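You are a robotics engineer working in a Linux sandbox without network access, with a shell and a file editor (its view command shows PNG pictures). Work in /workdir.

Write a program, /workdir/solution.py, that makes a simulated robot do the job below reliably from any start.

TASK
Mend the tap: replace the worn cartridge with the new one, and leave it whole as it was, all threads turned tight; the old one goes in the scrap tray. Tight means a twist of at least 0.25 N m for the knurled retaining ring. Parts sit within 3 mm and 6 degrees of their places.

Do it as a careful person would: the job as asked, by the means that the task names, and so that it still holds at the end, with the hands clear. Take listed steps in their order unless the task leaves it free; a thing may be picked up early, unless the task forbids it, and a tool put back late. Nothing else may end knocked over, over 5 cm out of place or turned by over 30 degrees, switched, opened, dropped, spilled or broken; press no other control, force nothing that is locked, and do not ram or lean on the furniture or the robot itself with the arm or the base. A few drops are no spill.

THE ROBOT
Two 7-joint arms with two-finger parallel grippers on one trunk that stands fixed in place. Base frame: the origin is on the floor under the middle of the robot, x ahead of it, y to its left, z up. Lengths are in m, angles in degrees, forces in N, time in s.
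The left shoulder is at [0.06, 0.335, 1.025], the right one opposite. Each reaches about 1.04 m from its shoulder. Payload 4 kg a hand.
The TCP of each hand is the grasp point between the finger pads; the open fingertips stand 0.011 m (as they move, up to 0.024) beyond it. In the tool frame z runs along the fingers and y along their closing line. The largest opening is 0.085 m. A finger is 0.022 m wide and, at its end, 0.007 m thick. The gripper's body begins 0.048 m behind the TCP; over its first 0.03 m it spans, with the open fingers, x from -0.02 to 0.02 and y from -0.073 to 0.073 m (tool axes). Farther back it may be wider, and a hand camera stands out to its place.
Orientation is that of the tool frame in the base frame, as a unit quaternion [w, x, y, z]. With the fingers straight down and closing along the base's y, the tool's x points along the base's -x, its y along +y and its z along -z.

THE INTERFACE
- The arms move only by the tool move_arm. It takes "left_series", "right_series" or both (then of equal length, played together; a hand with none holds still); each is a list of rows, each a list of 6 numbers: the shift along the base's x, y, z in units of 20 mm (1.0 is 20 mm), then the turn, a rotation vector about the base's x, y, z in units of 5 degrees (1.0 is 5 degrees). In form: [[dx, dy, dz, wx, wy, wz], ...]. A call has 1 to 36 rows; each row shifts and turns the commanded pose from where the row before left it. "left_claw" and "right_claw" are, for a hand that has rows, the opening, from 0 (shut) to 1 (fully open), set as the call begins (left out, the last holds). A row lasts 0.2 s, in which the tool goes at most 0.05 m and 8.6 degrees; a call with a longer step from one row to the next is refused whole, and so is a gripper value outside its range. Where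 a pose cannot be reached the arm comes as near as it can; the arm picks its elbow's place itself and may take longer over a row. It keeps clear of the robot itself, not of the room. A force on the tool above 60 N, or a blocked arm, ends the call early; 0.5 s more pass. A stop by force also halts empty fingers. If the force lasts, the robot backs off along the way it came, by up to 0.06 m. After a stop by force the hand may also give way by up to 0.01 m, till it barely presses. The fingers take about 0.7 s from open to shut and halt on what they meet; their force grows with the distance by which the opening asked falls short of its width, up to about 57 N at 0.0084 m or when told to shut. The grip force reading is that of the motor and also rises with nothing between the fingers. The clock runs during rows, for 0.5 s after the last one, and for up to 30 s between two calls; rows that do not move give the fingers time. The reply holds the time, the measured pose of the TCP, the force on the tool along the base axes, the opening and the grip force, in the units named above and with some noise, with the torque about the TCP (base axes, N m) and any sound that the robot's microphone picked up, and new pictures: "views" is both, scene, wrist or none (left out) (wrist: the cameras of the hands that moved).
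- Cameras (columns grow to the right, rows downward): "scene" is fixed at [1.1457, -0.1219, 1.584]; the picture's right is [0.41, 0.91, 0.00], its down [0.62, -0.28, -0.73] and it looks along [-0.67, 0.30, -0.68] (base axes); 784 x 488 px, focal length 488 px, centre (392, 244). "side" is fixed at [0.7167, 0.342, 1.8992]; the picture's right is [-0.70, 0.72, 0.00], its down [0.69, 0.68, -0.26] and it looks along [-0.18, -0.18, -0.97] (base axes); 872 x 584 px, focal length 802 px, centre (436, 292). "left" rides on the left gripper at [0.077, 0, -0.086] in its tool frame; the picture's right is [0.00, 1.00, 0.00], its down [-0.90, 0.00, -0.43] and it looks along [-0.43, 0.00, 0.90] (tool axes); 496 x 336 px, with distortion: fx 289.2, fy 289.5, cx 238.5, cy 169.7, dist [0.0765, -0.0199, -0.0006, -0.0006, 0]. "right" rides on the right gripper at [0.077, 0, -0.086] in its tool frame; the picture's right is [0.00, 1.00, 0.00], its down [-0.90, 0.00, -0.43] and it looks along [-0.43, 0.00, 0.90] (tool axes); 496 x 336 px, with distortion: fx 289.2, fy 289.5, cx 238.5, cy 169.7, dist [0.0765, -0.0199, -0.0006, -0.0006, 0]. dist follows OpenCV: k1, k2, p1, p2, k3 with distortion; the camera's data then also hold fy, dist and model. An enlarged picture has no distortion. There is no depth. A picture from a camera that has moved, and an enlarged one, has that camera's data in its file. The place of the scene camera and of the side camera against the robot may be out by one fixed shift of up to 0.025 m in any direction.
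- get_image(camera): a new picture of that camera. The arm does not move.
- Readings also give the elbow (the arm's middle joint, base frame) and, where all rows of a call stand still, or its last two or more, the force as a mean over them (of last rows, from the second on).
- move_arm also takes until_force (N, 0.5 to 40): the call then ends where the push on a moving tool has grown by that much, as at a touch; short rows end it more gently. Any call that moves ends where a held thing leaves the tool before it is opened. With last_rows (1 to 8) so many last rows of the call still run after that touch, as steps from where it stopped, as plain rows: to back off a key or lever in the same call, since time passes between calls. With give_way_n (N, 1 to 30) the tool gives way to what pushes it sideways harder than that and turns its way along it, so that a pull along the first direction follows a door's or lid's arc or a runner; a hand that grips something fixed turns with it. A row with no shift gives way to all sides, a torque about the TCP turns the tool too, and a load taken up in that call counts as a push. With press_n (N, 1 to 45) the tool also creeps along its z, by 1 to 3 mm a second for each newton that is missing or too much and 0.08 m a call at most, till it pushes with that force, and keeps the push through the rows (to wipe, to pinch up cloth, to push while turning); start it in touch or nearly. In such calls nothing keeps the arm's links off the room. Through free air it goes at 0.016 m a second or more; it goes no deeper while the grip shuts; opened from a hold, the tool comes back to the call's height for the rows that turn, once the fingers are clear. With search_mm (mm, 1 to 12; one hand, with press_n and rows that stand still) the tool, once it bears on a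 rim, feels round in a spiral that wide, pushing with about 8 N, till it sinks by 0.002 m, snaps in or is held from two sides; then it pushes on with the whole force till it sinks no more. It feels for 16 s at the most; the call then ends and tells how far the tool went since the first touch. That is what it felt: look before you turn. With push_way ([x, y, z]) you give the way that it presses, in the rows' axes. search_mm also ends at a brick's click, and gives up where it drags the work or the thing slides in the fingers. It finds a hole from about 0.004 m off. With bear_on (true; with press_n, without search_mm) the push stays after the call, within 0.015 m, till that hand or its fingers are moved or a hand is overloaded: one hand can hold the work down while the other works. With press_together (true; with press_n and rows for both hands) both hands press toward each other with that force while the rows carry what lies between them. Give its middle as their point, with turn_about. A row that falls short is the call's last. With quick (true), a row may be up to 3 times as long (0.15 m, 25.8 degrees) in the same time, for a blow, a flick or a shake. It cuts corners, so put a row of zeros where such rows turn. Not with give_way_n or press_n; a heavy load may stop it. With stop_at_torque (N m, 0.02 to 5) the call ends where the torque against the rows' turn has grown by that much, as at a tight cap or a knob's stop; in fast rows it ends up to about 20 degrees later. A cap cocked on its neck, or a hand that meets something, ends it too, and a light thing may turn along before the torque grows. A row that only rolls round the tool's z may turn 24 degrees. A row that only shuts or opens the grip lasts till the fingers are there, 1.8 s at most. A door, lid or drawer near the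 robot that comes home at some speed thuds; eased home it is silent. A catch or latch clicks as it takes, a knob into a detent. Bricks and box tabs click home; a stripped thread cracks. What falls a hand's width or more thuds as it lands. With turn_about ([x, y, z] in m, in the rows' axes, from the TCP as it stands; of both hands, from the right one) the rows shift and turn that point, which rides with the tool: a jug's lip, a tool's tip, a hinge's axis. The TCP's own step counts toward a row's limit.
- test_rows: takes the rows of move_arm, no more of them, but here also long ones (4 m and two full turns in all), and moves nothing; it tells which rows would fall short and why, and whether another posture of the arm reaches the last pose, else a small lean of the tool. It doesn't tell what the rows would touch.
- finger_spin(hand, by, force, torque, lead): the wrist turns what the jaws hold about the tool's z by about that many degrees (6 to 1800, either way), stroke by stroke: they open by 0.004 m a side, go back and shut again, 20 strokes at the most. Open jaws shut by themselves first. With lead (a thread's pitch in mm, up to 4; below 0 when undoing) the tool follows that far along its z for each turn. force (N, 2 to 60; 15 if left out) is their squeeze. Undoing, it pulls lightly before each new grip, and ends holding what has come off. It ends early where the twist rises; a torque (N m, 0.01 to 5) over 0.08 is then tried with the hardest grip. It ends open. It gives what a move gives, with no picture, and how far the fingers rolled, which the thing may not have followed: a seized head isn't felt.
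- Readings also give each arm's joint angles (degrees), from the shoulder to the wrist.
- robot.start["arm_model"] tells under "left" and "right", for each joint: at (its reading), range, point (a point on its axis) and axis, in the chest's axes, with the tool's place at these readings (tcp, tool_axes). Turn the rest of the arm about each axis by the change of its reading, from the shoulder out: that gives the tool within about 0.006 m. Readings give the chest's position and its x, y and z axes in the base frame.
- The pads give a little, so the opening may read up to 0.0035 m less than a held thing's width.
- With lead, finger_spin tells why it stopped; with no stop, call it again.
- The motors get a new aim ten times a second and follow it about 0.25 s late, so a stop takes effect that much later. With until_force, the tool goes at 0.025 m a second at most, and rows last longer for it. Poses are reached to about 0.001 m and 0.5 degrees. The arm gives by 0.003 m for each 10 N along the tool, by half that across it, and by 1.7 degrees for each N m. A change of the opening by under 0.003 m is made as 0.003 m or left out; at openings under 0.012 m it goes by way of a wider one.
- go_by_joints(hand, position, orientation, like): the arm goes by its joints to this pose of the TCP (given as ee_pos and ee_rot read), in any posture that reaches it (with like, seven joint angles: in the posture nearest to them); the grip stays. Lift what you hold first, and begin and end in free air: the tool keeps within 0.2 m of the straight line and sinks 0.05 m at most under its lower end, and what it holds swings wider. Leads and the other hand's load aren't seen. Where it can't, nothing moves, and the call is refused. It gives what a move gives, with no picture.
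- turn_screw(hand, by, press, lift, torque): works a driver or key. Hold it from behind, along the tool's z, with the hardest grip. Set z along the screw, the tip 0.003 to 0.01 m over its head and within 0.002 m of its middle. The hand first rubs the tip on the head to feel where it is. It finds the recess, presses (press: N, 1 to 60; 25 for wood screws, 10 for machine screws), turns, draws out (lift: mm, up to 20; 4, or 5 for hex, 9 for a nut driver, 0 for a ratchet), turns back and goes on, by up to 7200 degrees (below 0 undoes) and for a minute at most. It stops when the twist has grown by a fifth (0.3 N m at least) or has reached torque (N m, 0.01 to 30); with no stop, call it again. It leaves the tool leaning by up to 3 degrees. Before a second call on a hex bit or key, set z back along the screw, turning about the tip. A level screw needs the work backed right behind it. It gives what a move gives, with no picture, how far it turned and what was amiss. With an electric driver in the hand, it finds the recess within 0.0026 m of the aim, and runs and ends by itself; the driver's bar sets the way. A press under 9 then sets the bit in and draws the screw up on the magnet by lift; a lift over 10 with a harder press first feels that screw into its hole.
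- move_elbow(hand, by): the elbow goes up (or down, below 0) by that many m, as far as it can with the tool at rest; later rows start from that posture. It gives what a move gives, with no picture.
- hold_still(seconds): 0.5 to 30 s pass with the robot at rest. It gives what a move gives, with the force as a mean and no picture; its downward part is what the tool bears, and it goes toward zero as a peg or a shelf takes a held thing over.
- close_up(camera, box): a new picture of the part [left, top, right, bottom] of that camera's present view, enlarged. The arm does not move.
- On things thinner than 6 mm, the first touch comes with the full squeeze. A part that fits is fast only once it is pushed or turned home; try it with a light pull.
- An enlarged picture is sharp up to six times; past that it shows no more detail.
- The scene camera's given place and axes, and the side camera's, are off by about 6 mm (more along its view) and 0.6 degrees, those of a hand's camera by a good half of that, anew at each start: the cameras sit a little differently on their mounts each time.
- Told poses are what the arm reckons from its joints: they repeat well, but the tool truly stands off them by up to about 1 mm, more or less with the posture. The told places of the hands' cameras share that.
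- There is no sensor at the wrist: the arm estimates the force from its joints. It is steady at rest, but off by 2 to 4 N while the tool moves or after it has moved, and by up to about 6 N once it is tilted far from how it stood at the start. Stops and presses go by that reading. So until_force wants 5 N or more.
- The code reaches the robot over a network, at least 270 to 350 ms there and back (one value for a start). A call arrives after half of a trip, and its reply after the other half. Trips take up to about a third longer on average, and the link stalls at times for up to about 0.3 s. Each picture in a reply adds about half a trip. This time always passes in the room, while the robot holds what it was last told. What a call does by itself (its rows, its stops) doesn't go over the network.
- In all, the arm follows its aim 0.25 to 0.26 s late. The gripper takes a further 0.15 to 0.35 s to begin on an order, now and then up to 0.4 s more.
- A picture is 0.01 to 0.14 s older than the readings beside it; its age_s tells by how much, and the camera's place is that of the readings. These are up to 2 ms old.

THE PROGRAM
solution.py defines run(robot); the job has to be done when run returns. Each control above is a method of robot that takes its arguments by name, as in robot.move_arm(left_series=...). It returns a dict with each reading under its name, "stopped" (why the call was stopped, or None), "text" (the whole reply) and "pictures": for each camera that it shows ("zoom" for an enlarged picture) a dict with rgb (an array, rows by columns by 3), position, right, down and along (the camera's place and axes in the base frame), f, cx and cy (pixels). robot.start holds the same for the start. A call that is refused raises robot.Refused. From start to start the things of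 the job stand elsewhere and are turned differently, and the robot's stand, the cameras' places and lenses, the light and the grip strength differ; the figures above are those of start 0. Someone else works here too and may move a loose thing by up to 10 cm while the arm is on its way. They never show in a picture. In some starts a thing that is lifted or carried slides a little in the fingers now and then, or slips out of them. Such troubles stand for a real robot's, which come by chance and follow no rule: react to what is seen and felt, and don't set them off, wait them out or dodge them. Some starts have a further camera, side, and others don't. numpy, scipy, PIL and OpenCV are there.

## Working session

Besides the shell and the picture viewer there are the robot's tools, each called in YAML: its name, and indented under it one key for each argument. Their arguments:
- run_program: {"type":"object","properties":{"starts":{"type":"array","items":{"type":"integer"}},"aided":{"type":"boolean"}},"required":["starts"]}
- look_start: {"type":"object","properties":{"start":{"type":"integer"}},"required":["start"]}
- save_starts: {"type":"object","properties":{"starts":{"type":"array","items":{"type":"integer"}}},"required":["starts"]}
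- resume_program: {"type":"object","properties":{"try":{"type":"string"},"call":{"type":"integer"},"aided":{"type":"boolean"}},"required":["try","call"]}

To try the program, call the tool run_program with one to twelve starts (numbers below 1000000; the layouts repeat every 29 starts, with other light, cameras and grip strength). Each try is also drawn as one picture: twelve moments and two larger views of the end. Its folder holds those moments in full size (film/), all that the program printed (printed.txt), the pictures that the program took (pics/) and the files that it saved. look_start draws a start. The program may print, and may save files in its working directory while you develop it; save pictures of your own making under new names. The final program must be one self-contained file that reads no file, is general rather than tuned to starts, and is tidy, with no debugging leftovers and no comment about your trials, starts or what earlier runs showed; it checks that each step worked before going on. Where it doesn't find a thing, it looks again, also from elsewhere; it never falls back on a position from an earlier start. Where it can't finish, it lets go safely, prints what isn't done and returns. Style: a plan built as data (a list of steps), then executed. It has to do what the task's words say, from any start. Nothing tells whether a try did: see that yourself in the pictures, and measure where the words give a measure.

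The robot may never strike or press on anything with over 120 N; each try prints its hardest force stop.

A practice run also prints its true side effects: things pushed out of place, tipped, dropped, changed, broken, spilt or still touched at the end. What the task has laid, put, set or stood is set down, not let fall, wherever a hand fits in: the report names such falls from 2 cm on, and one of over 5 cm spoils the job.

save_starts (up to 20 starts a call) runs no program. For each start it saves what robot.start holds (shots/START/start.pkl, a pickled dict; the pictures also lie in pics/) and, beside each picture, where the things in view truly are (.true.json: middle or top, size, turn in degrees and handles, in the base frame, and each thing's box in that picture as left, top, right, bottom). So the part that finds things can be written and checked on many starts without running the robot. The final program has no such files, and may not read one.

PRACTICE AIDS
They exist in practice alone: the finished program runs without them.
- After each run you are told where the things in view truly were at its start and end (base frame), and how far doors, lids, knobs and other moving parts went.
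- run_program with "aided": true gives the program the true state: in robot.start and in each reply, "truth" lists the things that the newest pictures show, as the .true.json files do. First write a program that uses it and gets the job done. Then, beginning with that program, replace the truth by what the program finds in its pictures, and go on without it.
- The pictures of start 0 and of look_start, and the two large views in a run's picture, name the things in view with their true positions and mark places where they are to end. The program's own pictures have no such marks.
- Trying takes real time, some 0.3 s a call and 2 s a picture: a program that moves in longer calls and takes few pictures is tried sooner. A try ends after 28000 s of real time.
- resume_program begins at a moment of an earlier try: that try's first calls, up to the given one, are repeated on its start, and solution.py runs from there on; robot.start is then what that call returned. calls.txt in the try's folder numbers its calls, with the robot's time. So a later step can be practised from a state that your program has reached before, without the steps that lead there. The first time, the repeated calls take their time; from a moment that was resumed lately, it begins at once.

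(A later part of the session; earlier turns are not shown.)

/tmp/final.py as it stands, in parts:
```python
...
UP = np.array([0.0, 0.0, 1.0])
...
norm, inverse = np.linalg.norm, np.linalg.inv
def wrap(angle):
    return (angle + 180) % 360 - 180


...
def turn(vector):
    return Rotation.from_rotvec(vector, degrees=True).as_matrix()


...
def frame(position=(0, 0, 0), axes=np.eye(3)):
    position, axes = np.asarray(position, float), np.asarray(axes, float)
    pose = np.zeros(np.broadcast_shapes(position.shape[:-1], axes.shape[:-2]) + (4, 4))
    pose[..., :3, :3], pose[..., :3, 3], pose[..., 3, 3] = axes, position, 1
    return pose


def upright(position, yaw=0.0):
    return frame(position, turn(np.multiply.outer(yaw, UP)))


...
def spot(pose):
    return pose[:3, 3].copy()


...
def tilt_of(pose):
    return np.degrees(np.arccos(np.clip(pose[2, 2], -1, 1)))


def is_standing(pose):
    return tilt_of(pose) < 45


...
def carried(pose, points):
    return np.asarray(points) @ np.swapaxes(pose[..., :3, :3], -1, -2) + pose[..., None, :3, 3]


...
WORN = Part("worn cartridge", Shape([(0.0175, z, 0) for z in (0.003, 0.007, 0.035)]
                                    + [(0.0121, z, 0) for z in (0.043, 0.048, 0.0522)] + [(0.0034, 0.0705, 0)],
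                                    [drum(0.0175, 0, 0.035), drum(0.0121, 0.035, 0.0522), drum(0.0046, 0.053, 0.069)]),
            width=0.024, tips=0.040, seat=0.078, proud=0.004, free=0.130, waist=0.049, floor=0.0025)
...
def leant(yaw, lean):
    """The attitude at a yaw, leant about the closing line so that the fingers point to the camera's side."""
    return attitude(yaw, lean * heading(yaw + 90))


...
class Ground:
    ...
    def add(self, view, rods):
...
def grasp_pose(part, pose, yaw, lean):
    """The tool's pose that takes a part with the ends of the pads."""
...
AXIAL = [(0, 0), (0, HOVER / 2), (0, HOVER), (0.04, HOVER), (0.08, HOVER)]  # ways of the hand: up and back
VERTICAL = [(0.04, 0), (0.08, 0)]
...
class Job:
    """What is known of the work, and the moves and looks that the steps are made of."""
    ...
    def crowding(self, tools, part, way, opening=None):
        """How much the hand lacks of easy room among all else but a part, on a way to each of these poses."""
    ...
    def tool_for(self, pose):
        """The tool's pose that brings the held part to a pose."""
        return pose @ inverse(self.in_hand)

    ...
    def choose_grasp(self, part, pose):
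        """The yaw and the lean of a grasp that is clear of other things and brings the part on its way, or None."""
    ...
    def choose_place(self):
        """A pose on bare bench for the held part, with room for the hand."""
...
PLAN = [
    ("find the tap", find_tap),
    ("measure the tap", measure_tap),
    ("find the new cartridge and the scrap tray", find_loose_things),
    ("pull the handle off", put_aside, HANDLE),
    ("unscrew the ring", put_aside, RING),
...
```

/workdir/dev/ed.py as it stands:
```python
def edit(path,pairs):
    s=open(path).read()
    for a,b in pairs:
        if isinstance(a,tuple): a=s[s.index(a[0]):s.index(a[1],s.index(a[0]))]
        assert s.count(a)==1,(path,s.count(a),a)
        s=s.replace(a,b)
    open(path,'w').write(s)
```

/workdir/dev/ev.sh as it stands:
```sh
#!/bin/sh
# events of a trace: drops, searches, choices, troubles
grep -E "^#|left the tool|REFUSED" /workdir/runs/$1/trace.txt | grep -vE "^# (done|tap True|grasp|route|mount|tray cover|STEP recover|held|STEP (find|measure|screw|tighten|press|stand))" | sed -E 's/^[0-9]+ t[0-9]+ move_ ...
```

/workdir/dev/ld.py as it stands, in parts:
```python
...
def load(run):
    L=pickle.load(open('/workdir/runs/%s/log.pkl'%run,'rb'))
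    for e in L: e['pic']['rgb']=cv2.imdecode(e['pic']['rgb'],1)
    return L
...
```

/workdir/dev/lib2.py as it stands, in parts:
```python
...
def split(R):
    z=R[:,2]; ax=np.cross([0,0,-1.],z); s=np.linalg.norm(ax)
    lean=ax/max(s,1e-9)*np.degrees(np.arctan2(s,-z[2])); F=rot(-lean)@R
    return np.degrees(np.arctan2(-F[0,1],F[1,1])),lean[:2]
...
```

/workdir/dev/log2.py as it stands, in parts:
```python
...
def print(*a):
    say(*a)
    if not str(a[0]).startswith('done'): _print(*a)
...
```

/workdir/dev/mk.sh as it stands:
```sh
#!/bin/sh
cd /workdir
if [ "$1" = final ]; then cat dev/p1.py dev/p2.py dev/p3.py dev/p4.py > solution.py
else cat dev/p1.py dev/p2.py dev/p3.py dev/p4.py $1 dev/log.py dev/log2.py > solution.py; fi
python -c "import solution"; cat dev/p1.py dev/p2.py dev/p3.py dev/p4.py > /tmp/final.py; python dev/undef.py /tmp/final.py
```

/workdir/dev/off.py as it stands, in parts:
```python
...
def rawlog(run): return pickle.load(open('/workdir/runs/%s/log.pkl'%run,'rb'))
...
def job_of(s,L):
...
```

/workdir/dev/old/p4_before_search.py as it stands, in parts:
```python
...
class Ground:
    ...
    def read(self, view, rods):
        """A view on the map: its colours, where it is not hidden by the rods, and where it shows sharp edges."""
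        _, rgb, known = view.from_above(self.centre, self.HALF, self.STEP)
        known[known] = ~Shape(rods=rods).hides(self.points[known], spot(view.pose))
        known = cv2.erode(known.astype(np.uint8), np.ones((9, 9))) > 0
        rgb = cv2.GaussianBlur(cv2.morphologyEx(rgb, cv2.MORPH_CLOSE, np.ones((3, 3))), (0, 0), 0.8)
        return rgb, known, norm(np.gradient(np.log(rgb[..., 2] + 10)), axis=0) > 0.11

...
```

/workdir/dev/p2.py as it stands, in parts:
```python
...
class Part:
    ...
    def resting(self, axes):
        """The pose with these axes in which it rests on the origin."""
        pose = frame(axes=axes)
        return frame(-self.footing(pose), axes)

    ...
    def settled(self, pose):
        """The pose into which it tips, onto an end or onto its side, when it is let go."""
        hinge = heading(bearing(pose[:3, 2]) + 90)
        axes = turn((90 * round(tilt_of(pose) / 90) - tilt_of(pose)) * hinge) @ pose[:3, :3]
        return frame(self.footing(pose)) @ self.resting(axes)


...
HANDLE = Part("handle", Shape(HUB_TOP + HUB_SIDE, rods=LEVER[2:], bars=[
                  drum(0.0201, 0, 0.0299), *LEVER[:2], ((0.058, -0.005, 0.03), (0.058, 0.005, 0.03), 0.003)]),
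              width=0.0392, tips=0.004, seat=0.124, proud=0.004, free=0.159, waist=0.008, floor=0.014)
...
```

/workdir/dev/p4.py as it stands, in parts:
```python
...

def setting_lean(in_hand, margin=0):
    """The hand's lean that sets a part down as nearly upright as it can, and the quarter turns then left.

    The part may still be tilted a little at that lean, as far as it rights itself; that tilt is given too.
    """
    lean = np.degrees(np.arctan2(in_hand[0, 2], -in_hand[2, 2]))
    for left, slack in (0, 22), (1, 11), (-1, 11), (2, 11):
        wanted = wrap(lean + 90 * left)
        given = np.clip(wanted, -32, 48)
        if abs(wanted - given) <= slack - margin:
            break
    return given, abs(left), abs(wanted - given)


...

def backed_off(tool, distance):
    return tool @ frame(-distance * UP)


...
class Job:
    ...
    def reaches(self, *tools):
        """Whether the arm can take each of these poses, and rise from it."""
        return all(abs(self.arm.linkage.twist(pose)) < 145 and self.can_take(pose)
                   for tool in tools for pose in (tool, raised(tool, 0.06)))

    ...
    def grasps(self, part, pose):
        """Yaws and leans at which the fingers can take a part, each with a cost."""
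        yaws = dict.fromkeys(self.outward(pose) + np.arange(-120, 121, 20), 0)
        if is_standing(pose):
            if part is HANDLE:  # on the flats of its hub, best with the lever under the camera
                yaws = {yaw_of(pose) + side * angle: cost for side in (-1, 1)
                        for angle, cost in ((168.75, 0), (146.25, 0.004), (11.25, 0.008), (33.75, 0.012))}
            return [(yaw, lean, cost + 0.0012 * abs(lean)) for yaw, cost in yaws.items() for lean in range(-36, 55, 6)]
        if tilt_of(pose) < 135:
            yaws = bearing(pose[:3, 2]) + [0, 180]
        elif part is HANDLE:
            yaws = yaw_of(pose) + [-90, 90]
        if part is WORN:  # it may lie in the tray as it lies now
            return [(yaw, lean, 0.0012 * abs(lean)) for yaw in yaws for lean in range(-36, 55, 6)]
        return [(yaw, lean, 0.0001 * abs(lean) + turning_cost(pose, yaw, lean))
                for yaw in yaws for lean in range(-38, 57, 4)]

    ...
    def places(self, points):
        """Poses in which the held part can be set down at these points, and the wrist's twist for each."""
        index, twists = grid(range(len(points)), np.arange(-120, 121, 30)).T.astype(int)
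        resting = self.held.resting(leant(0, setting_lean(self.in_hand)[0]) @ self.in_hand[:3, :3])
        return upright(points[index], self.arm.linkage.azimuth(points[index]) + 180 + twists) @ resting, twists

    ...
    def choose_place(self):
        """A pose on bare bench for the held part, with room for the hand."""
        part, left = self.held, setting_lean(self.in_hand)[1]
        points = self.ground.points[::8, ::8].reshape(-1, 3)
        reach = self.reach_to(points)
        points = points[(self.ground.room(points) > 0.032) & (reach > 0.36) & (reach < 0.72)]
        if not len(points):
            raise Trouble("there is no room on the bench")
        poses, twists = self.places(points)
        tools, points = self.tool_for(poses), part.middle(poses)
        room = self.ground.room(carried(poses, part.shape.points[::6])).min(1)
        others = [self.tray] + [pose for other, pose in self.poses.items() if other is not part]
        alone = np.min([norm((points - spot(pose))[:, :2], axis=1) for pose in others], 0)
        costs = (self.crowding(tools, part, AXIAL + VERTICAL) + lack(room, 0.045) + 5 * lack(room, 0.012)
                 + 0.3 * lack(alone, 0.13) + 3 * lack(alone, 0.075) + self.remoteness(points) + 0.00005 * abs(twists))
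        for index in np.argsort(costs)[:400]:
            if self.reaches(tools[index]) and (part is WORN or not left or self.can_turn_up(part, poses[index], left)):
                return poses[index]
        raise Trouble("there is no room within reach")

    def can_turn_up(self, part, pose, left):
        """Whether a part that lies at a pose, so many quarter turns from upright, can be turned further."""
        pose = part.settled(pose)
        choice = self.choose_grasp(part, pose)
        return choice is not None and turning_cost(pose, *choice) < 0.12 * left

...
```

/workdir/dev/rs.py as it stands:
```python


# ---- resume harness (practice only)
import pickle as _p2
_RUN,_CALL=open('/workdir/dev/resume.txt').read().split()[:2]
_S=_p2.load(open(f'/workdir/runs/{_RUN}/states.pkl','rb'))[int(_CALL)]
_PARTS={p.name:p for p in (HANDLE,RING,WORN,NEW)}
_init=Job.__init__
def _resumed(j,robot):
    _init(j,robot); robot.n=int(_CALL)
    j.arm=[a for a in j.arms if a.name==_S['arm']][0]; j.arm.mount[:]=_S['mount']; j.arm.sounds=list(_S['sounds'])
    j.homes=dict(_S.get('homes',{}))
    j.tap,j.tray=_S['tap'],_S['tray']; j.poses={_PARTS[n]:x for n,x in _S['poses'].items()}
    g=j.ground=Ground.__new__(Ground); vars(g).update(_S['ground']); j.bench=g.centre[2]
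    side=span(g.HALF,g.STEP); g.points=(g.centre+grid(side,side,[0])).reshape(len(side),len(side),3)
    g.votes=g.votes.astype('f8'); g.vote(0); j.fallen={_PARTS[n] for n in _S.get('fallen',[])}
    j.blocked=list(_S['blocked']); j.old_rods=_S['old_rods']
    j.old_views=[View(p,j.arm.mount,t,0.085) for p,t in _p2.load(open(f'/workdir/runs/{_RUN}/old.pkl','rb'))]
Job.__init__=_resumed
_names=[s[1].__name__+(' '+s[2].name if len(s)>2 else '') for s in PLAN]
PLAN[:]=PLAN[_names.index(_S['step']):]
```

View /tmp/v/m.png

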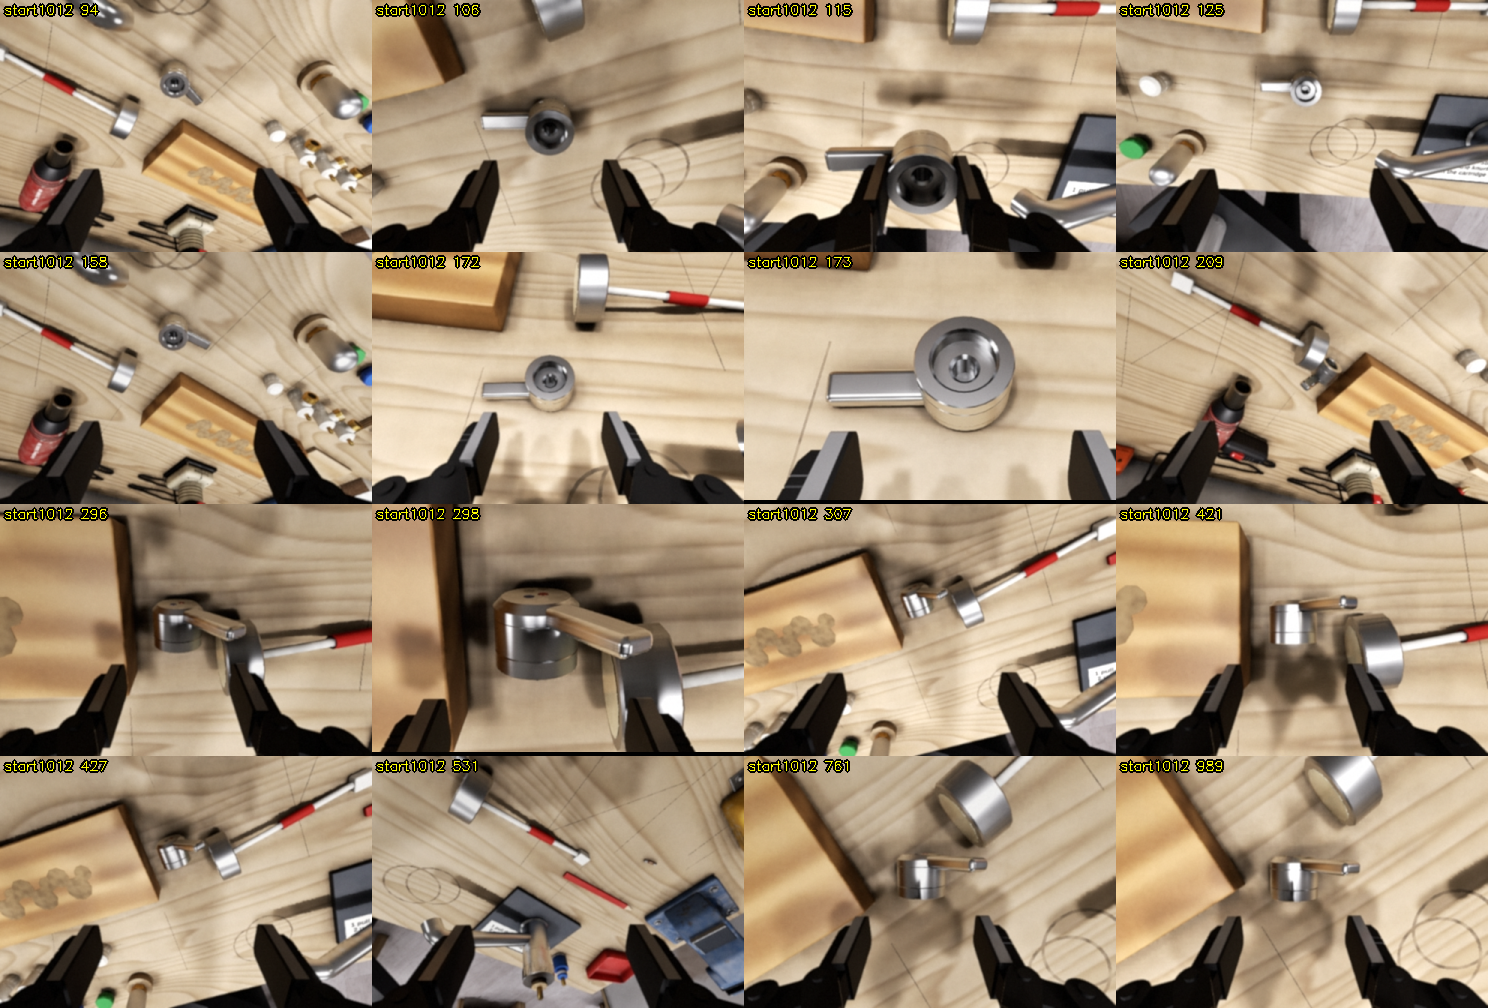

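```bash
cd /workdir; cat > dev/pl2.py <<'E'
"""offline: standing up a handle that lies at any roll, on open bench"""
import sys; sys.path[:0]=['/workdir/dev']
from off import *
def hold(j,part,pose,tool):
    j.held=part; j.in_hand=inverse(tool)@pose; j.arm.reply=dict(j.arm.reply); n=j.arm.name
    j.arm.reply[n+'_ee_pos']=spot(tool); j.arm.reply[n+'_ee_rot']=np.roll(Rotation.from_matrix(tool[:3,:3]).as_quat(),1)
run=sys.argv[1]; rg=np.random.default_rng(int(sys.argv[2])); part=HANDLE
st=pickle.load(open(f'/workdir/runs/{run}/states.pkl','rb')); L=rawlog(run)[:1]
s=next(s for k,s in sorted(st.items()) if s['step']=='put_aside handle')
for roll in (-11.5,11.25,33.75,56.25,78.75,90,101.25,123.75,146.25):
    j=job_of(s,L); j.fallen=set()
    p=carried(j.tap,[[0.26,0.03,0]])[0]
    pose=frame(p)@part.resting(turn(rg.uniform(0,360)*UP)@turn([90,0,0])@turn(roll*UP)); out=[]; t=time.time()
    for k in range(6):
        j.poses[part]=pose; j.held=None; c=j.choose_grasp(part,pose)
        if c is None: out.append('NOGRASP'); break
        tool=grasp_pose(part,pose,*c); out.append('g%d(%.2f)'%(c[1],j.crowding(tool[None],part,AXIAL)[0]))
        if is_standing(pose): break
        hold(j,part,pose,tool)
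        try: pl=j.choose_place()
        except Trouble as e: out.append('NOPLACE'); break
        out.append('p%.0f(%.2f)'%(tilt_of(pl),j.crowding(j.tool_for(pl)[None],part,AXIAL+VERTICAL)[0])); pose=part.settled(pl)
    else: out.append('LONG')
    print(roll,' '.join(out),'%.0fs'%(time.time()-t),flush=True)
E
nproc; timeout 550 python3 dev/pl2.py 032_start35 1; grep -n "def fit_freely" -A48 dev/p2.py
```

```text
2
-11.5 g-38(0.00) p4(0.00) g0(0.00) 0s
11.25 g2(0.00) NOPLACE 4s
33.75 g18(0.00) NOPLACE 5s
56.25 g2(0.00) NOPLACE 4s
78.75 g30(0.00) p90(0.00) g-26(0.09) p16(0.00) g0(0.00) 0s
90 g-6(0.00) p90(0.00) g-38(0.00) p4(0.00) g0(0.01) 1s
101.25 g50(0.01) p8(0.00) g0(0.00) 0s
123.75 g-6(0.00) NOPLACE 4s
146.25 g-2(0.00) NOPLACE 4s
421:def fit_freely(views, part, shape, body, starts, shifts, trust):
422-    """The score and the pose of a part whose round body lies at one of the starts, give or take the shifts.
423-
424-    trust tells for a pose, from 0 to 1, whether the part can be there.
425-    """
426-    def rated(score, pose):
427-        return score * trust(pose), pose
428-
429-    guesses, fits, middle = [], [], frame(body.points[:, 2].mean() * UP)
430-    for score, pose in sorted([slide(views, body, start, shifts) for start in starts], key=lambda fit: -fit[0])[:300]:
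431-        if all(pose[:3, 2] @ other[:3, 2] < 0.9 or norm(spot(pose) - spot(other)) > 0.02 for _, other in guesses):
432-            guesses.append(best([rated(score, pose @ upright(0 * UP, yaw)) for yaw in range(0, 360, 90)]))
433-    for pose in ranked(guesses, 6):
434-        for tilt, half in (10, 0.003), (3, 0.001):
435-            pose = best([slide(views, body, pose @ middle @ frame(axes=axes) @ inverse(middle),
436-                               block(half, half / 3, span(half, half / 3))) for axes in tilts(tilt, tilt / 2)])[1]
437-        pose = best([rated(*slide(views, shape, pose @ upright(0 * UP, yaw), block(0, 1)))
438-                     for yaw in range(0, 360 if part is HANDLE else 1, 3)])[1]
439-        score, pose = merit(views, shape, pose, [0.001, 0.001, 0.001, 2, 2, 2], (0.001, 0.001))
440-        fits.append(rated(score * any(colour_fits(view, part, pose) for view in views), pose))
441-    return best(fits)
442-
443-
444-def held_pose(view, close, part, expected):
445-    """The score and the pose of a held part, which may have slid down and swung between the pads."""
446-    pad = view.tool @ frame((fingertips(part.width) - 0.007) * UP)
447-    slides = grid(span(0.005, 0.001), [0], span(0.007, 0.001) + 0.004, [0], [0], [0])
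448-    guesses = [best_of([view], part.shape, nudged(pad, slides + [0, 0, 0, 0, swing, 0]) @ inverse(pad) @ expected)
449-               for swing in span(21, 3)]
450-    fits = [merit([close], part.shape, start, [0.001, 0.001, 0.001, 1.5, 1.5, 1.5], (0.0015, 0.001, 0.0005))
451-            for start in [expected] + ranked(guesses, 3)]
452-    score, pose = max(fits, key=lambda fit: fit[0] - 3 * norm(spot(fit[1]) - spot(expected)))
453-    return score, pose @ upright(0 * UP, yaw_of(inverse(pose) @ expected) / 2)  # the pads tell its turn as well
```

```bash
cd /workdir/dev && cp p4.py old/p4_g.py && python3 - <<'E'
from ed import edit
edit('p4.py',[(("def setting_lean(in_hand, margin=0):","def backed_off"),'''def setting_lean(part, in_hand, margin=0):
    """The hand's lean that brings a part nearest to upright when it is set down, and the quarter turns then left.

    The part may still be tilted a little at that lean, as far as it rights itself; that tilt is given too.
    A handle on its side with its lever raised has three turns left: the lever bars all grasps but by way of its head.
    """
    lean, ways = np.degrees(np.arctan2(in_hand[0, 2], -in_hand[2, 2])), []
    for turns, slack in (0, 22), (1, 11), (-1, 11), (2, 11):
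        wanted = wrap(lean + 90 * turns)
        given = np.clip(wanted, -32, 48)
        barred = part is HANDLE and abs(turns) == 1 and (leant(0, wanted) @ in_hand[:3, 0])[2] > 0.1
        if abs(wanted - given) <= slack - margin:
            ways.append((given, 3 if barred else abs(turns), abs(wanted - given)))
    return min(ways, key=lambda way: way[1])


def turning_cost(part, pose, yaw, lean):
    """What it takes to stand a part up with a grasp: a quarter turn more costs 0.12."""
    _, left, tilt = setting_lean(part, leant(yaw, lean).T @ pose[:3, :3], margin=2.5)
    return 0.12 * left + 0.0008 * tilt


'''),
("0.0001 * abs(lean) + turning_cost(pose, yaw, lean))","0.0001 * abs(lean) + turning_cost(part, pose, yaw, lean))"),
("leant(0, setting_lean(self.in_hand)[0])","leant(0, setting_lean(self.held, self.in_hand)[0])"),
("part, left = self.held, setting_lean(self.in_hand)[1]","part, left = self.held, setting_lean(self.held, self.in_hand)[1]"),
("""        for index in np.argsort(costs)[:400]:
            if self.reaches(tools[index]) and (part is WORN or not left or self.can_turn_up(part, poses[index], left)):
""","""        for anywhere, index in itertools.product((part is WORN or not left, True), np.argsort(costs)[:400]):
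            if self.reaches(tools[index]) and (anywhere or self.can_turn_up(part, poses[index], left)):
"""),
("turning_cost(pose, *choice) < 0.12 * left","turning_cost(part, pose, *choice) < 0.12 * left"),
])
E
cd /workdir; grep -n "setting_lean\|turning_cost" dev/*.py | grep -v "^dev/p4"; timeout 550 python3 dev/pl2.py 032_start35 1;  timeout 550 python3 dev/pl2.py 032_start39 2
```

```text
-11.5 g-38(0.00) p4(0.00) g0(0.00) 0s
11.25 g2(0.00) p90(0.00) g54(0.00) p176(0.00) g-34(0.00) p98(0.00) g-30(0.07) p12(0.00) g0(0.00) 1s
33.75 g50(0.01) p172(0.00) g54(0.00) p94(0.00) g42(0.00) p16(0.00) g-6(0.00) 1s
56.25 g2(0.00) p90(0.00) g54(0.00) p176(0.00) g54(0.07) p94(0.01) g-26(0.04) p16(0.00) g0(0.00) 1s
78.75 g30(0.00) p90(0.00) g54(0.00) p176(0.00) g54(0.01) p94(0.01) g-26(0.04) p16(0.00) g0(0.00) 1s
90 g-6(0.00) p90(0.00) g54(0.07) p176(0.00) g54(0.00) p94(0.01) g-26(0.04) p16(0.00) g0(0.00) 1s
101.25 g50(0.01) p8(0.00) g0(0.00) 0s
123.75 g54(0.03) p176(0.00) g54(0.06) p94(0.01) g-26(0.04) p16(0.00) g0(0.00) 1s
146.25 g-2(0.00) p90(0.00) g54(0.00) p176(0.00) g54(0.01) p94(0.01) g-26(0.04) p16(0.00) g0(0.00) 1s
-11.5 g14(0.00) p90(0.00) g42(0.06) p16(0.00) g0(0.01) 0s
11.25 g50(0.01) p172(0.01) g54(0.09) p94(0.01) g-26(0.02) p16(0.00) g0(0.00) 1s
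33.75 g-6(0.00) p90(0.00) g-34(0.03) p172(0.01) g50(0.02) p98(0.02) g42(0.03) p16(0.00) g0(0.01) 1s
56.25 g-34(0.02) p172(0.01) g50(0.02) p98(0.02) g42(0.03) p16(0.00) g0(0.01) 1s
78.75 g-38(0.00) p4(0.00) g0(0.00) 0s
90 g54(0.01) p4(0.00) g0(0.00) 0s
101.25 g50(0.01) p172(0.01) g50(0.03) p98(0.02) g42(0.03) p16(0.00) g0(0.01) 1s
123.75 g2(0.00) p90(0.00) g50(0.03) p172(0.00) g54(0.00) p94(0.01) g-26(0.02) p16(0.00) g0(0.00) 1s
146.25 g50(0.01) p172(0.00) g50(0.01) p98(0.01) g-26(0.02) p16(0.00) g0(0.00) 1s
```

```bash
cd /workdir; sh dev/mk.sh | tail -2
```

```text
unused methods []
long lines []
```

run_program:
  starts: [1012]
  aided: true

```text
start 1012: the program ran to its end; ended at 635 s after 287 calls; force stops 0; side effects: none; picture: runs/052_start1012/film.png
truly, at the start (base frame, m): new cartridge middle [0.707, 0.125, 0.885], turned 147.0 degrees; knurled retaining ring middle [0.654, 0.258, 0.962], turned -45.0 degrees; mixer handle middle [0.639, 0.273, 0.991], turned -45.0 degrees; mixer tap scrap top [0.849, 0.069, 0.854], turned -26.0 degrees; mixer tap middle [0.607, 0.284, 0.912], turned -45.0 degrees
truly, at the end (base frame, m): new cartridge middle [0.654, 0.258, 0.963], turned 161.0 degrees; knurled retaining ring middle [0.654, 0.258, 0.962], turned -40.0 degrees; mixer handle middle [0.639, 0.272, 0.991], turned -43.0 degrees; worn cartridge middle [0.852, 0.071, 0.89], turned -57.0 degrees; mixer tap scrap top [0.849, 0.069, 0.854], turned -26.0 degrees; water hammer damper middle [0.308, 0.527, 0.896], turned -45.0 degrees; damper holder middle [0.308, 0.527, 0.858], turned -45.0 degrees; green handwheel middle [0.252, 0.575, 0.861], turned -45.0 degrees; appliance valve middle [0.308, 0.65, 0.881],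 turned -20.0 degrees; stop end middle [0.357, 0.612, 0.866], turned -45.0 degrees; yellow handwheel middle [0.159, 0.668, 0.861], turned -45.0 degrees; appliance valve middle [0.222, 0.736, 0.881], turned -35.0 degrees
truly, parts that move: handles drawer slides from 0 (shut) to 359 (open) mm: 0 at the start, 0 to 0 on the way, 0 at the end; appliance tester switch turns from 0 (shut) to 24 (open) degrees: -0 at the start, -0 to -0 on the way, -0 at the end; vice jaw slides from 0 (shut) to 60 (open) mm: 30 at the start, 30 to 30 on the way, 30 at the end; vice handle turns from 0 (shut) to 3600 (open) degrees: 1800 at the start, 1800 to 1800 on the way, 1800 at the end; appliance test button slides from 0 (shut) to 4 (open) mm: -0 at the start, -0 to -0 on the way, -0 at the end; wedges drawer slides from 0 (shut) to 133 (open) mm: 0 at the start, 0 to 0 on the way, 0 at the end; heat gun switch turns from 0 (shut) to 24 (open) degrees: -0 at the start, -0 to -0 on the way, -0 at the end; odds drawer slides from 0 (shut) to 133 (open) mm: 0 at the start, 0 to 0 on the way, 0 at the end
the ring holds a twist of 0.57 N m
```

```bash
cd /workdir; sh dev/ev.sh $(ls -t runs | head -1) 150 | head -90
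```

```text
find new [0.8] tilt 0.0 err [0.9, 0.8, -1.6] true tilt 0 
STEP put_aside handle after call 33
find handle [0.73] tilt 0.0 err [1.0, -1.1, -2.3] true tilt 0 yaw err 0.9 over seat -0.8
pin  handle [0.75] tilt 0.0 err [0.9, -1.2, -2.3] true tilt 0 yaw err 1.0 over seat -0.7
place handle tilt 0 inland 0.185 reach 0.45 room 0.083 crowd 0.000
find handle [0.6] tilt 0.0 err [0.9, -1.1, -1.7] true tilt 0 yaw err -1.6 
STEP put_aside ring after call 58
find ring [0.72] tilt 0.0 err [1.1, -0.1, -1.2] true tilt 0 over seat 0.6
pin  ring [0.6] tilt 0.0 err [0.7, -0.4, -1.5] true tilt 0 over seat 0.2
place ring tilt 0 inland 0.228 reach 0.55 room 0.060 crowd 0.006
find ring [0.77] tilt 0.0 err [0.8, -0.1, -1.7] true tilt 0 
STEP scrap worn after call 120
find worn [0.75] tilt 0.0 err [1.2, -0.8, -0.7] true tilt 0 over seat 0.9
pin  worn [0.78] tilt 0.0 err [1.3, -0.7, 0.8] true tilt 0 over seat 2.4
STEP set_on new after call 147
find new [0.76] tilt 0.0 err [0.8, 0.0, -1.5] true tilt 0 
choice new [-0.131, 0.057, 0.032] twist 0 lean 6 crowd 0.032
pin  new [0.77] tilt 0.0 err [0.1, -0.1, -1.5] true tilt 0 
find new [0.78] tilt 0.0 err [1.0, -0.2, -0.7] true tilt 0 over seat 0.8
STEP set_on ring after call 172
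find ring [0.78] tilt 0.0 err [0.9, -0.1, -1.8] true tilt 0 
choice ring [0.156, -0.086, 0.009] twist 20 lean 0 crowd 0.007
pin  ring [0.69] tilt 0.0 err [0.6, -0.2, -1.5] true tilt 0 
find ring [0.71] tilt 0.0 err [0.9, -0.5, -0.8] true tilt 0 over seat 4.9
find ring [0.71] tilt 0.0 err [0.7, -0.2, -1.0] true tilt 0 over seat 4.8
find ring [0.7] tilt 0.0 err [1.1, -0.3, -0.9] true tilt 0 over seat 0.9
find ring [0.72] tilt 0.0 err [1.1, -0.4, -0.9] true tilt 0 over seat 0.9
the ring holds a twist of 0.57 N m
STEP set_on handle after call 229
find handle [0.67] tilt 0.0 err [0.8, -0.0, -1.9] true tilt 0 yaw err 1.5 
choice handle [0.27, -0.041, 0.022] twist -30 lean 0 crowd 0.000
pin  handle [0.57] tilt 0.0 err [0.6, -1.1, -2.0] true tilt 0 yaw err -0.9 
find handle [0.7] tilt 0.0 err [-0.6, -0.2, -2.7] true tilt 0 yaw err -0.2 over seat -0.2
find handle [0.72] tilt 0.0 err [-0.3, -0.3, -2.9] true tilt 0 yaw err -0.3 over seat -0.4
find handle [0.71] tilt 0.0 err [-0.0, -0.2, -2.9] true tilt 0 yaw err -0.2 over seat -1.4
```

```bash
cd /workdir; cat > dev/p2c.py <<'E'
import sys,os,re
run=sys.argv[1]; P=sorted(int(f.split('_')[0]) for f in os.listdir(f'/workdir/runs/{run}/pics') if f.endswith('png') and not f.startswith('000'))
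C=[int(l.split()[0]) for l in open(f'/workdir/runs/{run}/calls.txt') if 'get_image' in l or 'close_up' in l]
print(len(P),len(C),{p:c for p,c in zip(P,C) if str(p) in sys.argv[2:]})
E
python3 dev/p2c.py 051_start1012 173 183 307 310 430 544 658 773
cat >> dev/rs.py <<'E'
_X=open('/workdir/dev/resume.txt').read().split()[2:]
if _X:
    def _resumed2(j,robot):
        _resumed(j,robot); p=_PARTS[_X[0].replace('_',' ')]; j.fallen.add(p); j.poses[p]=upright([float(_X[1]),float(_X[2]),j.bench+0.06])
    Job.__init__=_resumed2
if 'ONE' in _X: del PLAN[1:]
E
echo "052_start1012 33 handle 0.49 0.47 ONE" > dev/resume.txt; sh dev/mk.sh dev/rs.py | tail -1
```

```text
758 758 {173: 144, 183: 153, 307: 266, 310: 269, 430: 382, 544: 491, 658: 601, 773: 713}
long lines []
```

resume_program:
  try: "051_start1012"
  call: 153
  aided: true

```text
start 1012: the program ran to its end; ended at 2640 s after 792 calls; force stops 0; side effects: none; picture: runs/053_start1012/film.png
truly, at the start (base frame, m): new cartridge middle [0.707, 0.125, 0.885], turned 147.0 degrees; knurled retaining ring middle [0.654, 0.258, 0.962], turned -45.0 degrees; mixer handle middle [0.639, 0.273, 0.991], turned -45.0 degrees; mixer tap scrap top [0.849, 0.069, 0.854], turned -26.0 degrees; mixer tap middle [0.607, 0.284, 0.912], turned -45.0 degrees
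truly, at the end (base frame, m): new cartridge middle [0.707, 0.125, 0.885], turned 147.0 degrees; knurled retaining ring middle [0.654, 0.258, 0.962], turned -45.0 degrees; mixer handle middle [0.496, 0.45, 0.867], turned 155.0 degrees; worn cartridge middle [0.654, 0.258, 0.963], turned -45.0 degrees; mixer tap scrap top [0.849, 0.069, 0.854], turned -26.0 degrees; spotlight with spliced lead middle [0.682, 0.459, 0.88], turned -42.0 degrees; water hammer damper middle [0.308, 0.527, 0.896], turned -45.0 degrees; stop end middle [0.357, 0.612, 0.866], turned -45.0 degrees; damper holder middle [0.308, 0.527, 0.858], turned -45.0 degrees; appliance valve middle [0.308, 0.65, 0.881], turned -20.0 degrees; oak worktop piece middle [0.432, 0.741, 0.87], turned -48.0 degrees; green handwheel middle [0.252, 0.575, 0.861], turned -45.0 degrees; mixer tap middle [0.607, 0.284, 0.912], turned -45.0 degrees; palm sander switch middle [0.516, 0.884, 0.95], turned to 0.0 degrees (shut 0.0, open 24.0); heat gun middle [0.74, 0.673, 0.879], turned -135.0 degrees; appliance valve middle [0.222, 0.736, 0.881], turned -35.0 degrees
truly, parts that move: handles drawer slides from 0 (shut) to 359 (open) mm: 0 at the start, 0 to 0 on the way, 0 at the end; appliance tester switch turns from 0 (shut) to 24 (open) degrees: -0 at the start, -0 to -0 on the way, -0 at the end; vice jaw slides from 0 (shut) to 60 (open) mm: 30 at the start, 30 to 30 on the way, 30 at the end; vice handle turns from 0 (shut) to 3600 (open) degrees: 1800 at the start, 1800 to 1800 on the way, 1800 at the end; appliance test button slides from 0 (shut) to 4 (open) mm: -0 at the start, -0 to -0 on the way, -0 at the end; wedges drawer slides from 0 (shut) to 133 (open) mm: 0 at the start, 0 to 0 on the way, 0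 at the end; heat gun switch turns from 0 (shut) to 24 (open) degrees: -0 at the start, -0 to -0 on the way, -0 at the end; odds drawer slides from 0 (shut) to 133 (open) mm: 0 at the start, 0 to 0 on the way, 0 at the end
pull the handle off: the fingers met something on their way to the handle
pull the handle off: the fingers met something on their way to the handle
pull the handle off: it slipped out of the fingers
pull the handle off: it slipped out of the fingers
```

```bash
cd /workdir; sh dev/ev.sh $(ls -t runs | head -1) 150 | head -90
```

```text
STEP put_aside handle after call 33
make_out handle at [0.21, -0.147] 0.25 33s tilt 98.3 err [51.5, -93.7, -14.3] true tilt 88 yaw err 8.6 [(0.25, 98), (0.22, 73), (0.2, 13)]
make_out handle at [0.159, -0.149] 0.26 40s tilt 117.2 err [67.9, -79.7, -13.2] true tilt 88 yaw err 9.1 [(0.28, 94), (0.27, 117), (0.23, 76)]
make_out handle at [0.108, -0.152] 0.26 39s tilt 93.4 err [75.0, -85.3, -7.6] true tilt 88 yaw err -171.5 [(0.27, 93), (0.26, 91), (0.23, 93)]
make_out handle at [0.268, -0.151] 0.42 40s tilt 87.7 err [-0.2, -0.4, -1.4] true tilt 88 yaw err -0.8 [(0.53, 87), (0.3, 62), (0.25, 156)]
make_out handle at [0.057, -0.154] 0.15 41s tilt 118.6 err [110.6, -128.9, -3.9] true tilt 88 yaw err 175.5 [(0.24, 91), (0.21, 118), (0.21, 89)]
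make_out handle at [0.312, -0.176] 0.43 42s tilt 87.6 err [0.2, -0.5, -1.4] true tilt 88 yaw err -1.0 [(0.53, 87), (0.33, 91), (0.28, 160)]
make_out handle at [0.241, -0.107] 0.26 44s tilt 92.3 err [7.5, -10.8, 14.8] true tilt 88 yaw err 171.8 [(0.28, 92), (0.25, 102), (0.23, 155)]
make_out handle at [0.317, -0.227] 0.17 41s tilt 75.9 err [-11.1, 33.3, 9.0] true tilt 88 yaw err 72.1 [(0.27, 75), (0.24, 104), (0.21, 104)]
choice handle [0.271, -0.174, 0.033] twist 19 lean 50 crowd 0.098
pin  handle [0.49] tilt 90.0 err [-0.4, -0.8, -0.4] true tilt 88 yaw err 1.8 
pull the handle off: the fingers met something on their way to the handle
STEP put_aside handle after call 145
find handle [0.32] None 
make_out handle at [0.266, -0.17] 0.53 32s tilt 87.9 err [0.1, -0.6, -1.4] true tilt 88 yaw err -0.3 [(0.53, 87), (0.29, 87), (0.28, 60)]
make_out handle at [0.215, -0.167] 0.53 39s tilt 87.5 err [-0.2, -0.7, -1.6] true tilt 88 yaw err -1.1 [(0.53, 87), (0.33, 55), (0.29, 150)]
make_out handle at [0.142, -0.161] 0.28 38s tilt 93.1 err [76.1, -94.7, -15.2] true tilt 88 yaw err 6.1 [(0.28, 93), (0.27, 92), (0.25, 91)]
make_out handle at [0.091, -0.163] 0.28 39s tilt 83.6 err [77.8, -98.6, -17.9] true tilt 88 yaw err -170.1 [(0.28, 83), (0.24, 107), (0.21, 88)]
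make_out handle at [0.314, -0.184] 0.53 38s tilt 87.6 err [0.4, -0.5, -1.7] true tilt 88 yaw err -0.7 [(0.53, 87), (0.34, 91), (0.27, 16)]
make_out handle at [0.04, -0.163] 0.23 38s tilt 93.7 err [133.5, -141.5, -19.4] true tilt 88 yaw err -175.8 [(0.24, 93), (0.23, 90), (0.2, 63)]
make_out handle at [0.244, -0.124] 0.29 34s tilt 94.8 err [1.0, -3.3, 12.6] true tilt 88 yaw err 60.4 [(0.29, 94), (0.24, 84), (0.22, 144)]
make_out handle at [0.276, -0.219] 0.53 38s tilt 87.4 err [0.1, -0.8, -1.4] true tilt 88 yaw err -1.3 [(0.53, 87), (0.3, 91), (0.3, 19)]
choice handle [0.271, -0.174, 0.033] twist 19 lean 50 crowd 0.098
pin  handle [0.45] tilt 90.0 err [0.2, -0.9, -0.6] true tilt 88 yaw err 1.8 
pull the handle off: the fingers met something on their way to the handle
STEP put_aside handle after call 262
find handle [0.21] None 
make_out handle at [0.204, -0.161] 0.23 34s tilt 26.6 err [40.1, -63.1, -14.2] true tilt 88 yaw err 10.4 [(0.24, 79), (0.23, 100), (0.23, 26)]
make_out handle at [0.276, -0.168] 0.52 40s tilt 87.9 err [0.2, -0.6, -1.8] true tilt 88 yaw err -0.4 [(0.52, 87), (0.3, 91), (0.25, 25)]
make_out handle at [0.318, -0.197] 0.25 39s tilt 167.1 err [-9.1, -12.4, -22.7] true tilt 88 yaw err -42.9 [(0.28, 167), (0.26, 13), (0.22, 41)]
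make_out handle at [0.136, -0.161] 0.27 39s tilt 90.1 err [71.1, -91.5, -23.0] true tilt 88 yaw err 8.6 [(0.28, 106), (0.27, 90), (0.26, 94)]
make_out handle at [0.322, -0.146] 0.51 39s tilt 87.6 err [0.2, -0.4, -1.6] true tilt 88 yaw err -1.3 [(0.51, 87), (0.28, 168), (0.28, 90)]
make_out handle at [0.342, -0.241] 0.26 40s tilt 82.4 err [-28.1, 160.6, 4.3] true tilt 88 yaw err 172.1 [(0.28, 82), (0.25, 78), (0.24, 93)]
make_out handle at [0.085, -0.163] 0.25 42s tilt 87.4 err [104.9, -122.7, -14.6] true tilt 88 yaw err 7.3 [(0.25, 87), (0.24, 118), (0.23, 85)]
make_out handle at [0.244, -0.13] 0.29 39s tilt 96.5 err [1.1, -1.0, 10.9] true tilt 88 yaw err 17.9 [(0.29, 96), (0.27, 152), (0.26, 28)]
choice handle [0.271, -0.174, 0.033] twist 19 lean 26 crowd 0.067
SHOVED handle
make_out handle at [0.257, -0.115] 0.49 36s tilt 87.7 err [0.8, 0.2, -1.2] true tilt 88 yaw err -1.0 [(0.49, 87), (0.25, 92), (0.22, 154)]
make_out handle at [0.2, -0.157] 0.25 41s tilt 97.4 err [119.6, -51.5, -11.6] true tilt 88 yaw err 43.0 [(0.25, 97), (0.22, 143), (0.21, 21)]
make_out handle at [0.306, -0.125] 0.44 40s tilt 86.1 err [0.9, 0.3, -0.9] true tilt 88 yaw err -2.7 [(0.44, 86), (0.24, 89), (0.23, 10)]
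make_out handle at [0.125, -0.161] 0.25 43s tilt 93.2 err [114.2, -46.7, -15.6] true tilt 88 yaw err -138.1 [(0.26, 93), (0.25, 93), (0.24, 93)]
make_out handle at [0.248, -0.171] 0.26 43s tilt 104.3 err [102.4, -0.8, 8.9] true tilt 88 yaw err 178.2 [(0.26, 104), (0.2, 20), (0.2, 62)]
make_out handle at [0.32, -0.173] 0.21 43s tilt 112.4 err [4.1, 43.3, 10.6] true tilt 88 yaw err 91.4 [(0.21, 112), (0.18, 43), (0.15, 16)]
make_out handle at [0.32, -0.224] 0.29 44s tilt 84.5 err [34.8, 182.7, 4.5] true tilt 88 yaw err -145.9 [(0.32, 84), (0.27, 92), (0.25, 87)]
make_out handle at [0.074, -0.163] 0.27 44s tilt 87.9 err [145.4, -75.7, -14.2] true tilt 88 yaw err 44.0 [(0.27, 87), (0.24, 105), (0.24, 89)]
choice handle [0.261, -0.113, 0.033] twist -15 lean -6 crowd 0.023
pin  handle [0.44] tilt 90.0 err [1.6, 0.3, -0.2] true tilt 88 yaw err 3.5 
SLIP [0.5404, 0.5288, 0.9213]
pull the handle off: it slipped out of the fingers
STEP put_aside handle after call 486
make_out handle at [0.253, -0.11] 0.50 35s tilt 89.8 err [0.8, -0.9, 0.1] true tilt 90 yaw err 0.4 [(0.5, 89), (0.24, 16), (0.22, 76)]
make_out handle at [0.2, -0.154] 0.26 45s tilt 103.8 err [83.4, -14.2, 12.6] true tilt 90 yaw err 37.5 [(0.26, 103), (0.25, 142), (0.23, 96)]
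make_out handle at [0.302, -0.121] 0.46 43s tilt 88.4 err [1.0, -0.5, -2.5] true tilt 90 yaw err 0.0 [(0.46, 88), (0.28, 89), (0.24, 138)]
make_out handle at [0.128, -0.161] 0.25 42s tilt 91.9 err [126.1, -46.5, 4.1] true tilt 90 yaw err 40.7 [(0.26, 91), (0.24, 92), (0.23, 117)]
make_out handle at [0.248, -0.168] 0.20 39s tilt 164.0 err [96.1, 0.0, 5.6] true tilt 90 yaw err 29.7 [(0.22, 82), (0.2, 14), (0.2, 163)]
make_out handle at [0.314, -0.201] 0.22 38s tilt 87.3 err [42.4, 148.7, 22.7] true tilt 90 yaw err 43.5 [(0.24, 87), (0.2, 94), (0.2, 106)]
make_out handle at [0.077, -0.163] 0.22 40s tilt 89.4 err [146.8, -68.6, 5.4] true tilt 90 yaw err 36.7 [(0.24, 105), (0.22, 89), (0.21, 93)]
make_out handle at [0.337, -0.156] 0.19 41s tilt 72.5 err [12.5, 91.9, 14.2] true tilt 90 yaw err 125.0 [(0.22, 72), (0.18, 69), (0.17, 90)]
choice handle [0.258, -0.106, 0.019] twist -13 lean -18 crowd 0.021
pin  handle [0.48] tilt 90.0 err [0.9, -1.0, 0.5] true tilt 90 yaw err 0.7 
place handle tilt 90 inland 0.206 reach 0.50 room 0.057 crowd 0.000
find handle [0.45] None 
make_out handle at [0.239, -0.057] 0.55 34s tilt 89.2 err [0.7, -0.1, 0.2] true tilt 90 yaw err 0.8 [(0.55, 89), (0.32, 90), (0.27, 19)]
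find handle [0.39] tilt 90.0 err [1.2, 0.1, 1.0] true tilt 90 yaw err 1.6 
choice handle [0.225, -0.064, 0.019] twist 32 lean -26 crowd 0.004
pin  handle [0.52] tilt 90.0 err [0.5, 0.1, 0.6] true tilt 90 yaw err 0.6 
place handle tilt 16 inland 0.184 reach 0.45 room 0.083 crowd 0.000
SLIP [0.5413, 0.4862, 1.025]
pull the handle off: it slipped out of the fingers
STEP put_aside handle after call 659
make_out handle at [0.197, -0.154] 0.29 34s tilt 103.9 err [136.8, 95.3, 13.5] true tilt 90 yaw err 54.0 [(0.29, 103), (0.25, 95), (0.24, 143)]
make_out handle at [0.228, 0.003] 0.45 44s tilt 90.2 err [0.6, -0.7, 0.6] true tilt 90 yaw err 0.3 [(0.45, 90), (0.23, 83), (0.23, 92)]
make_out handle at [0.125, -0.161] 0.25 43s tilt 116.7 err [191.8, 74.6, 2.7] true tilt 90 yaw err 60.1 [(0.25, 94), (0.25, 116), (0.23, 92)]
make_out handle at [0.245, -0.168] 0.19 44s tilt 163.9 err [151.6, 112.5, 4.6] true tilt 90 yaw err 55.1 [(0.2, 163), (0.19, 97), (0.19, 102)]
make_out handle at [0.063, -0.163] 0.23 40s tilt 95.0 err [226.1, 52.6, -3.8] true tilt 90 yaw err 61.4 [(0.26, 94), (0.23, 105), (0.22, 79)]
make_out handle at [0.314, -0.201] 0.26 42s tilt 94.1 err [81.9, 276.1, 40.1] true tilt 90 yaw err -142.7 [(0.28, 94), (0.2, 175), (0.19, 94)]
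make_out handle at [0.322, -0.149] 0.17 43s tilt 74.7 err [81.1, 237.2, 37.8] true tilt 90 yaw err 99.8 [(0.18, 74), (0.17, 105), (0.16, 63)]
make_out handle at [0.198, 0.044] 0.27 40s tilt 116.4 err [16.0, -35.7, 18.4] true tilt 90 yaw err 36.6 [(0.27, 116), (0.24, 52), (0.22, 127)]
choice handle [0.224, 0.016, 0.02] twist -17 lean 38 crowd 0.002
pin  handle [0.45] tilt 90.0 err [0.7, -0.8, 1.7] true tilt 90 yaw err 0.9 
place handle tilt 20 inland 0.172 reach 0.45 room 0.072 crowd 0.002
find handle [0.41] None 
make_out handle at [0.197, -0.154] 0.26 32s tilt 104.0 err [128.6, 44.5, 11.2] true tilt 0 yaw err -18.4 [(0.26, 104), (0.24, 95), (0.24, 144)]
make_out handle at [0.257, -0.024] 0.56 39s tilt 1.4 err [0.8, -0.4, -1.1] true tilt 0 yaw err 0.4 [(0.56, 1), (0.33, 177), (0.29, 18)]
```

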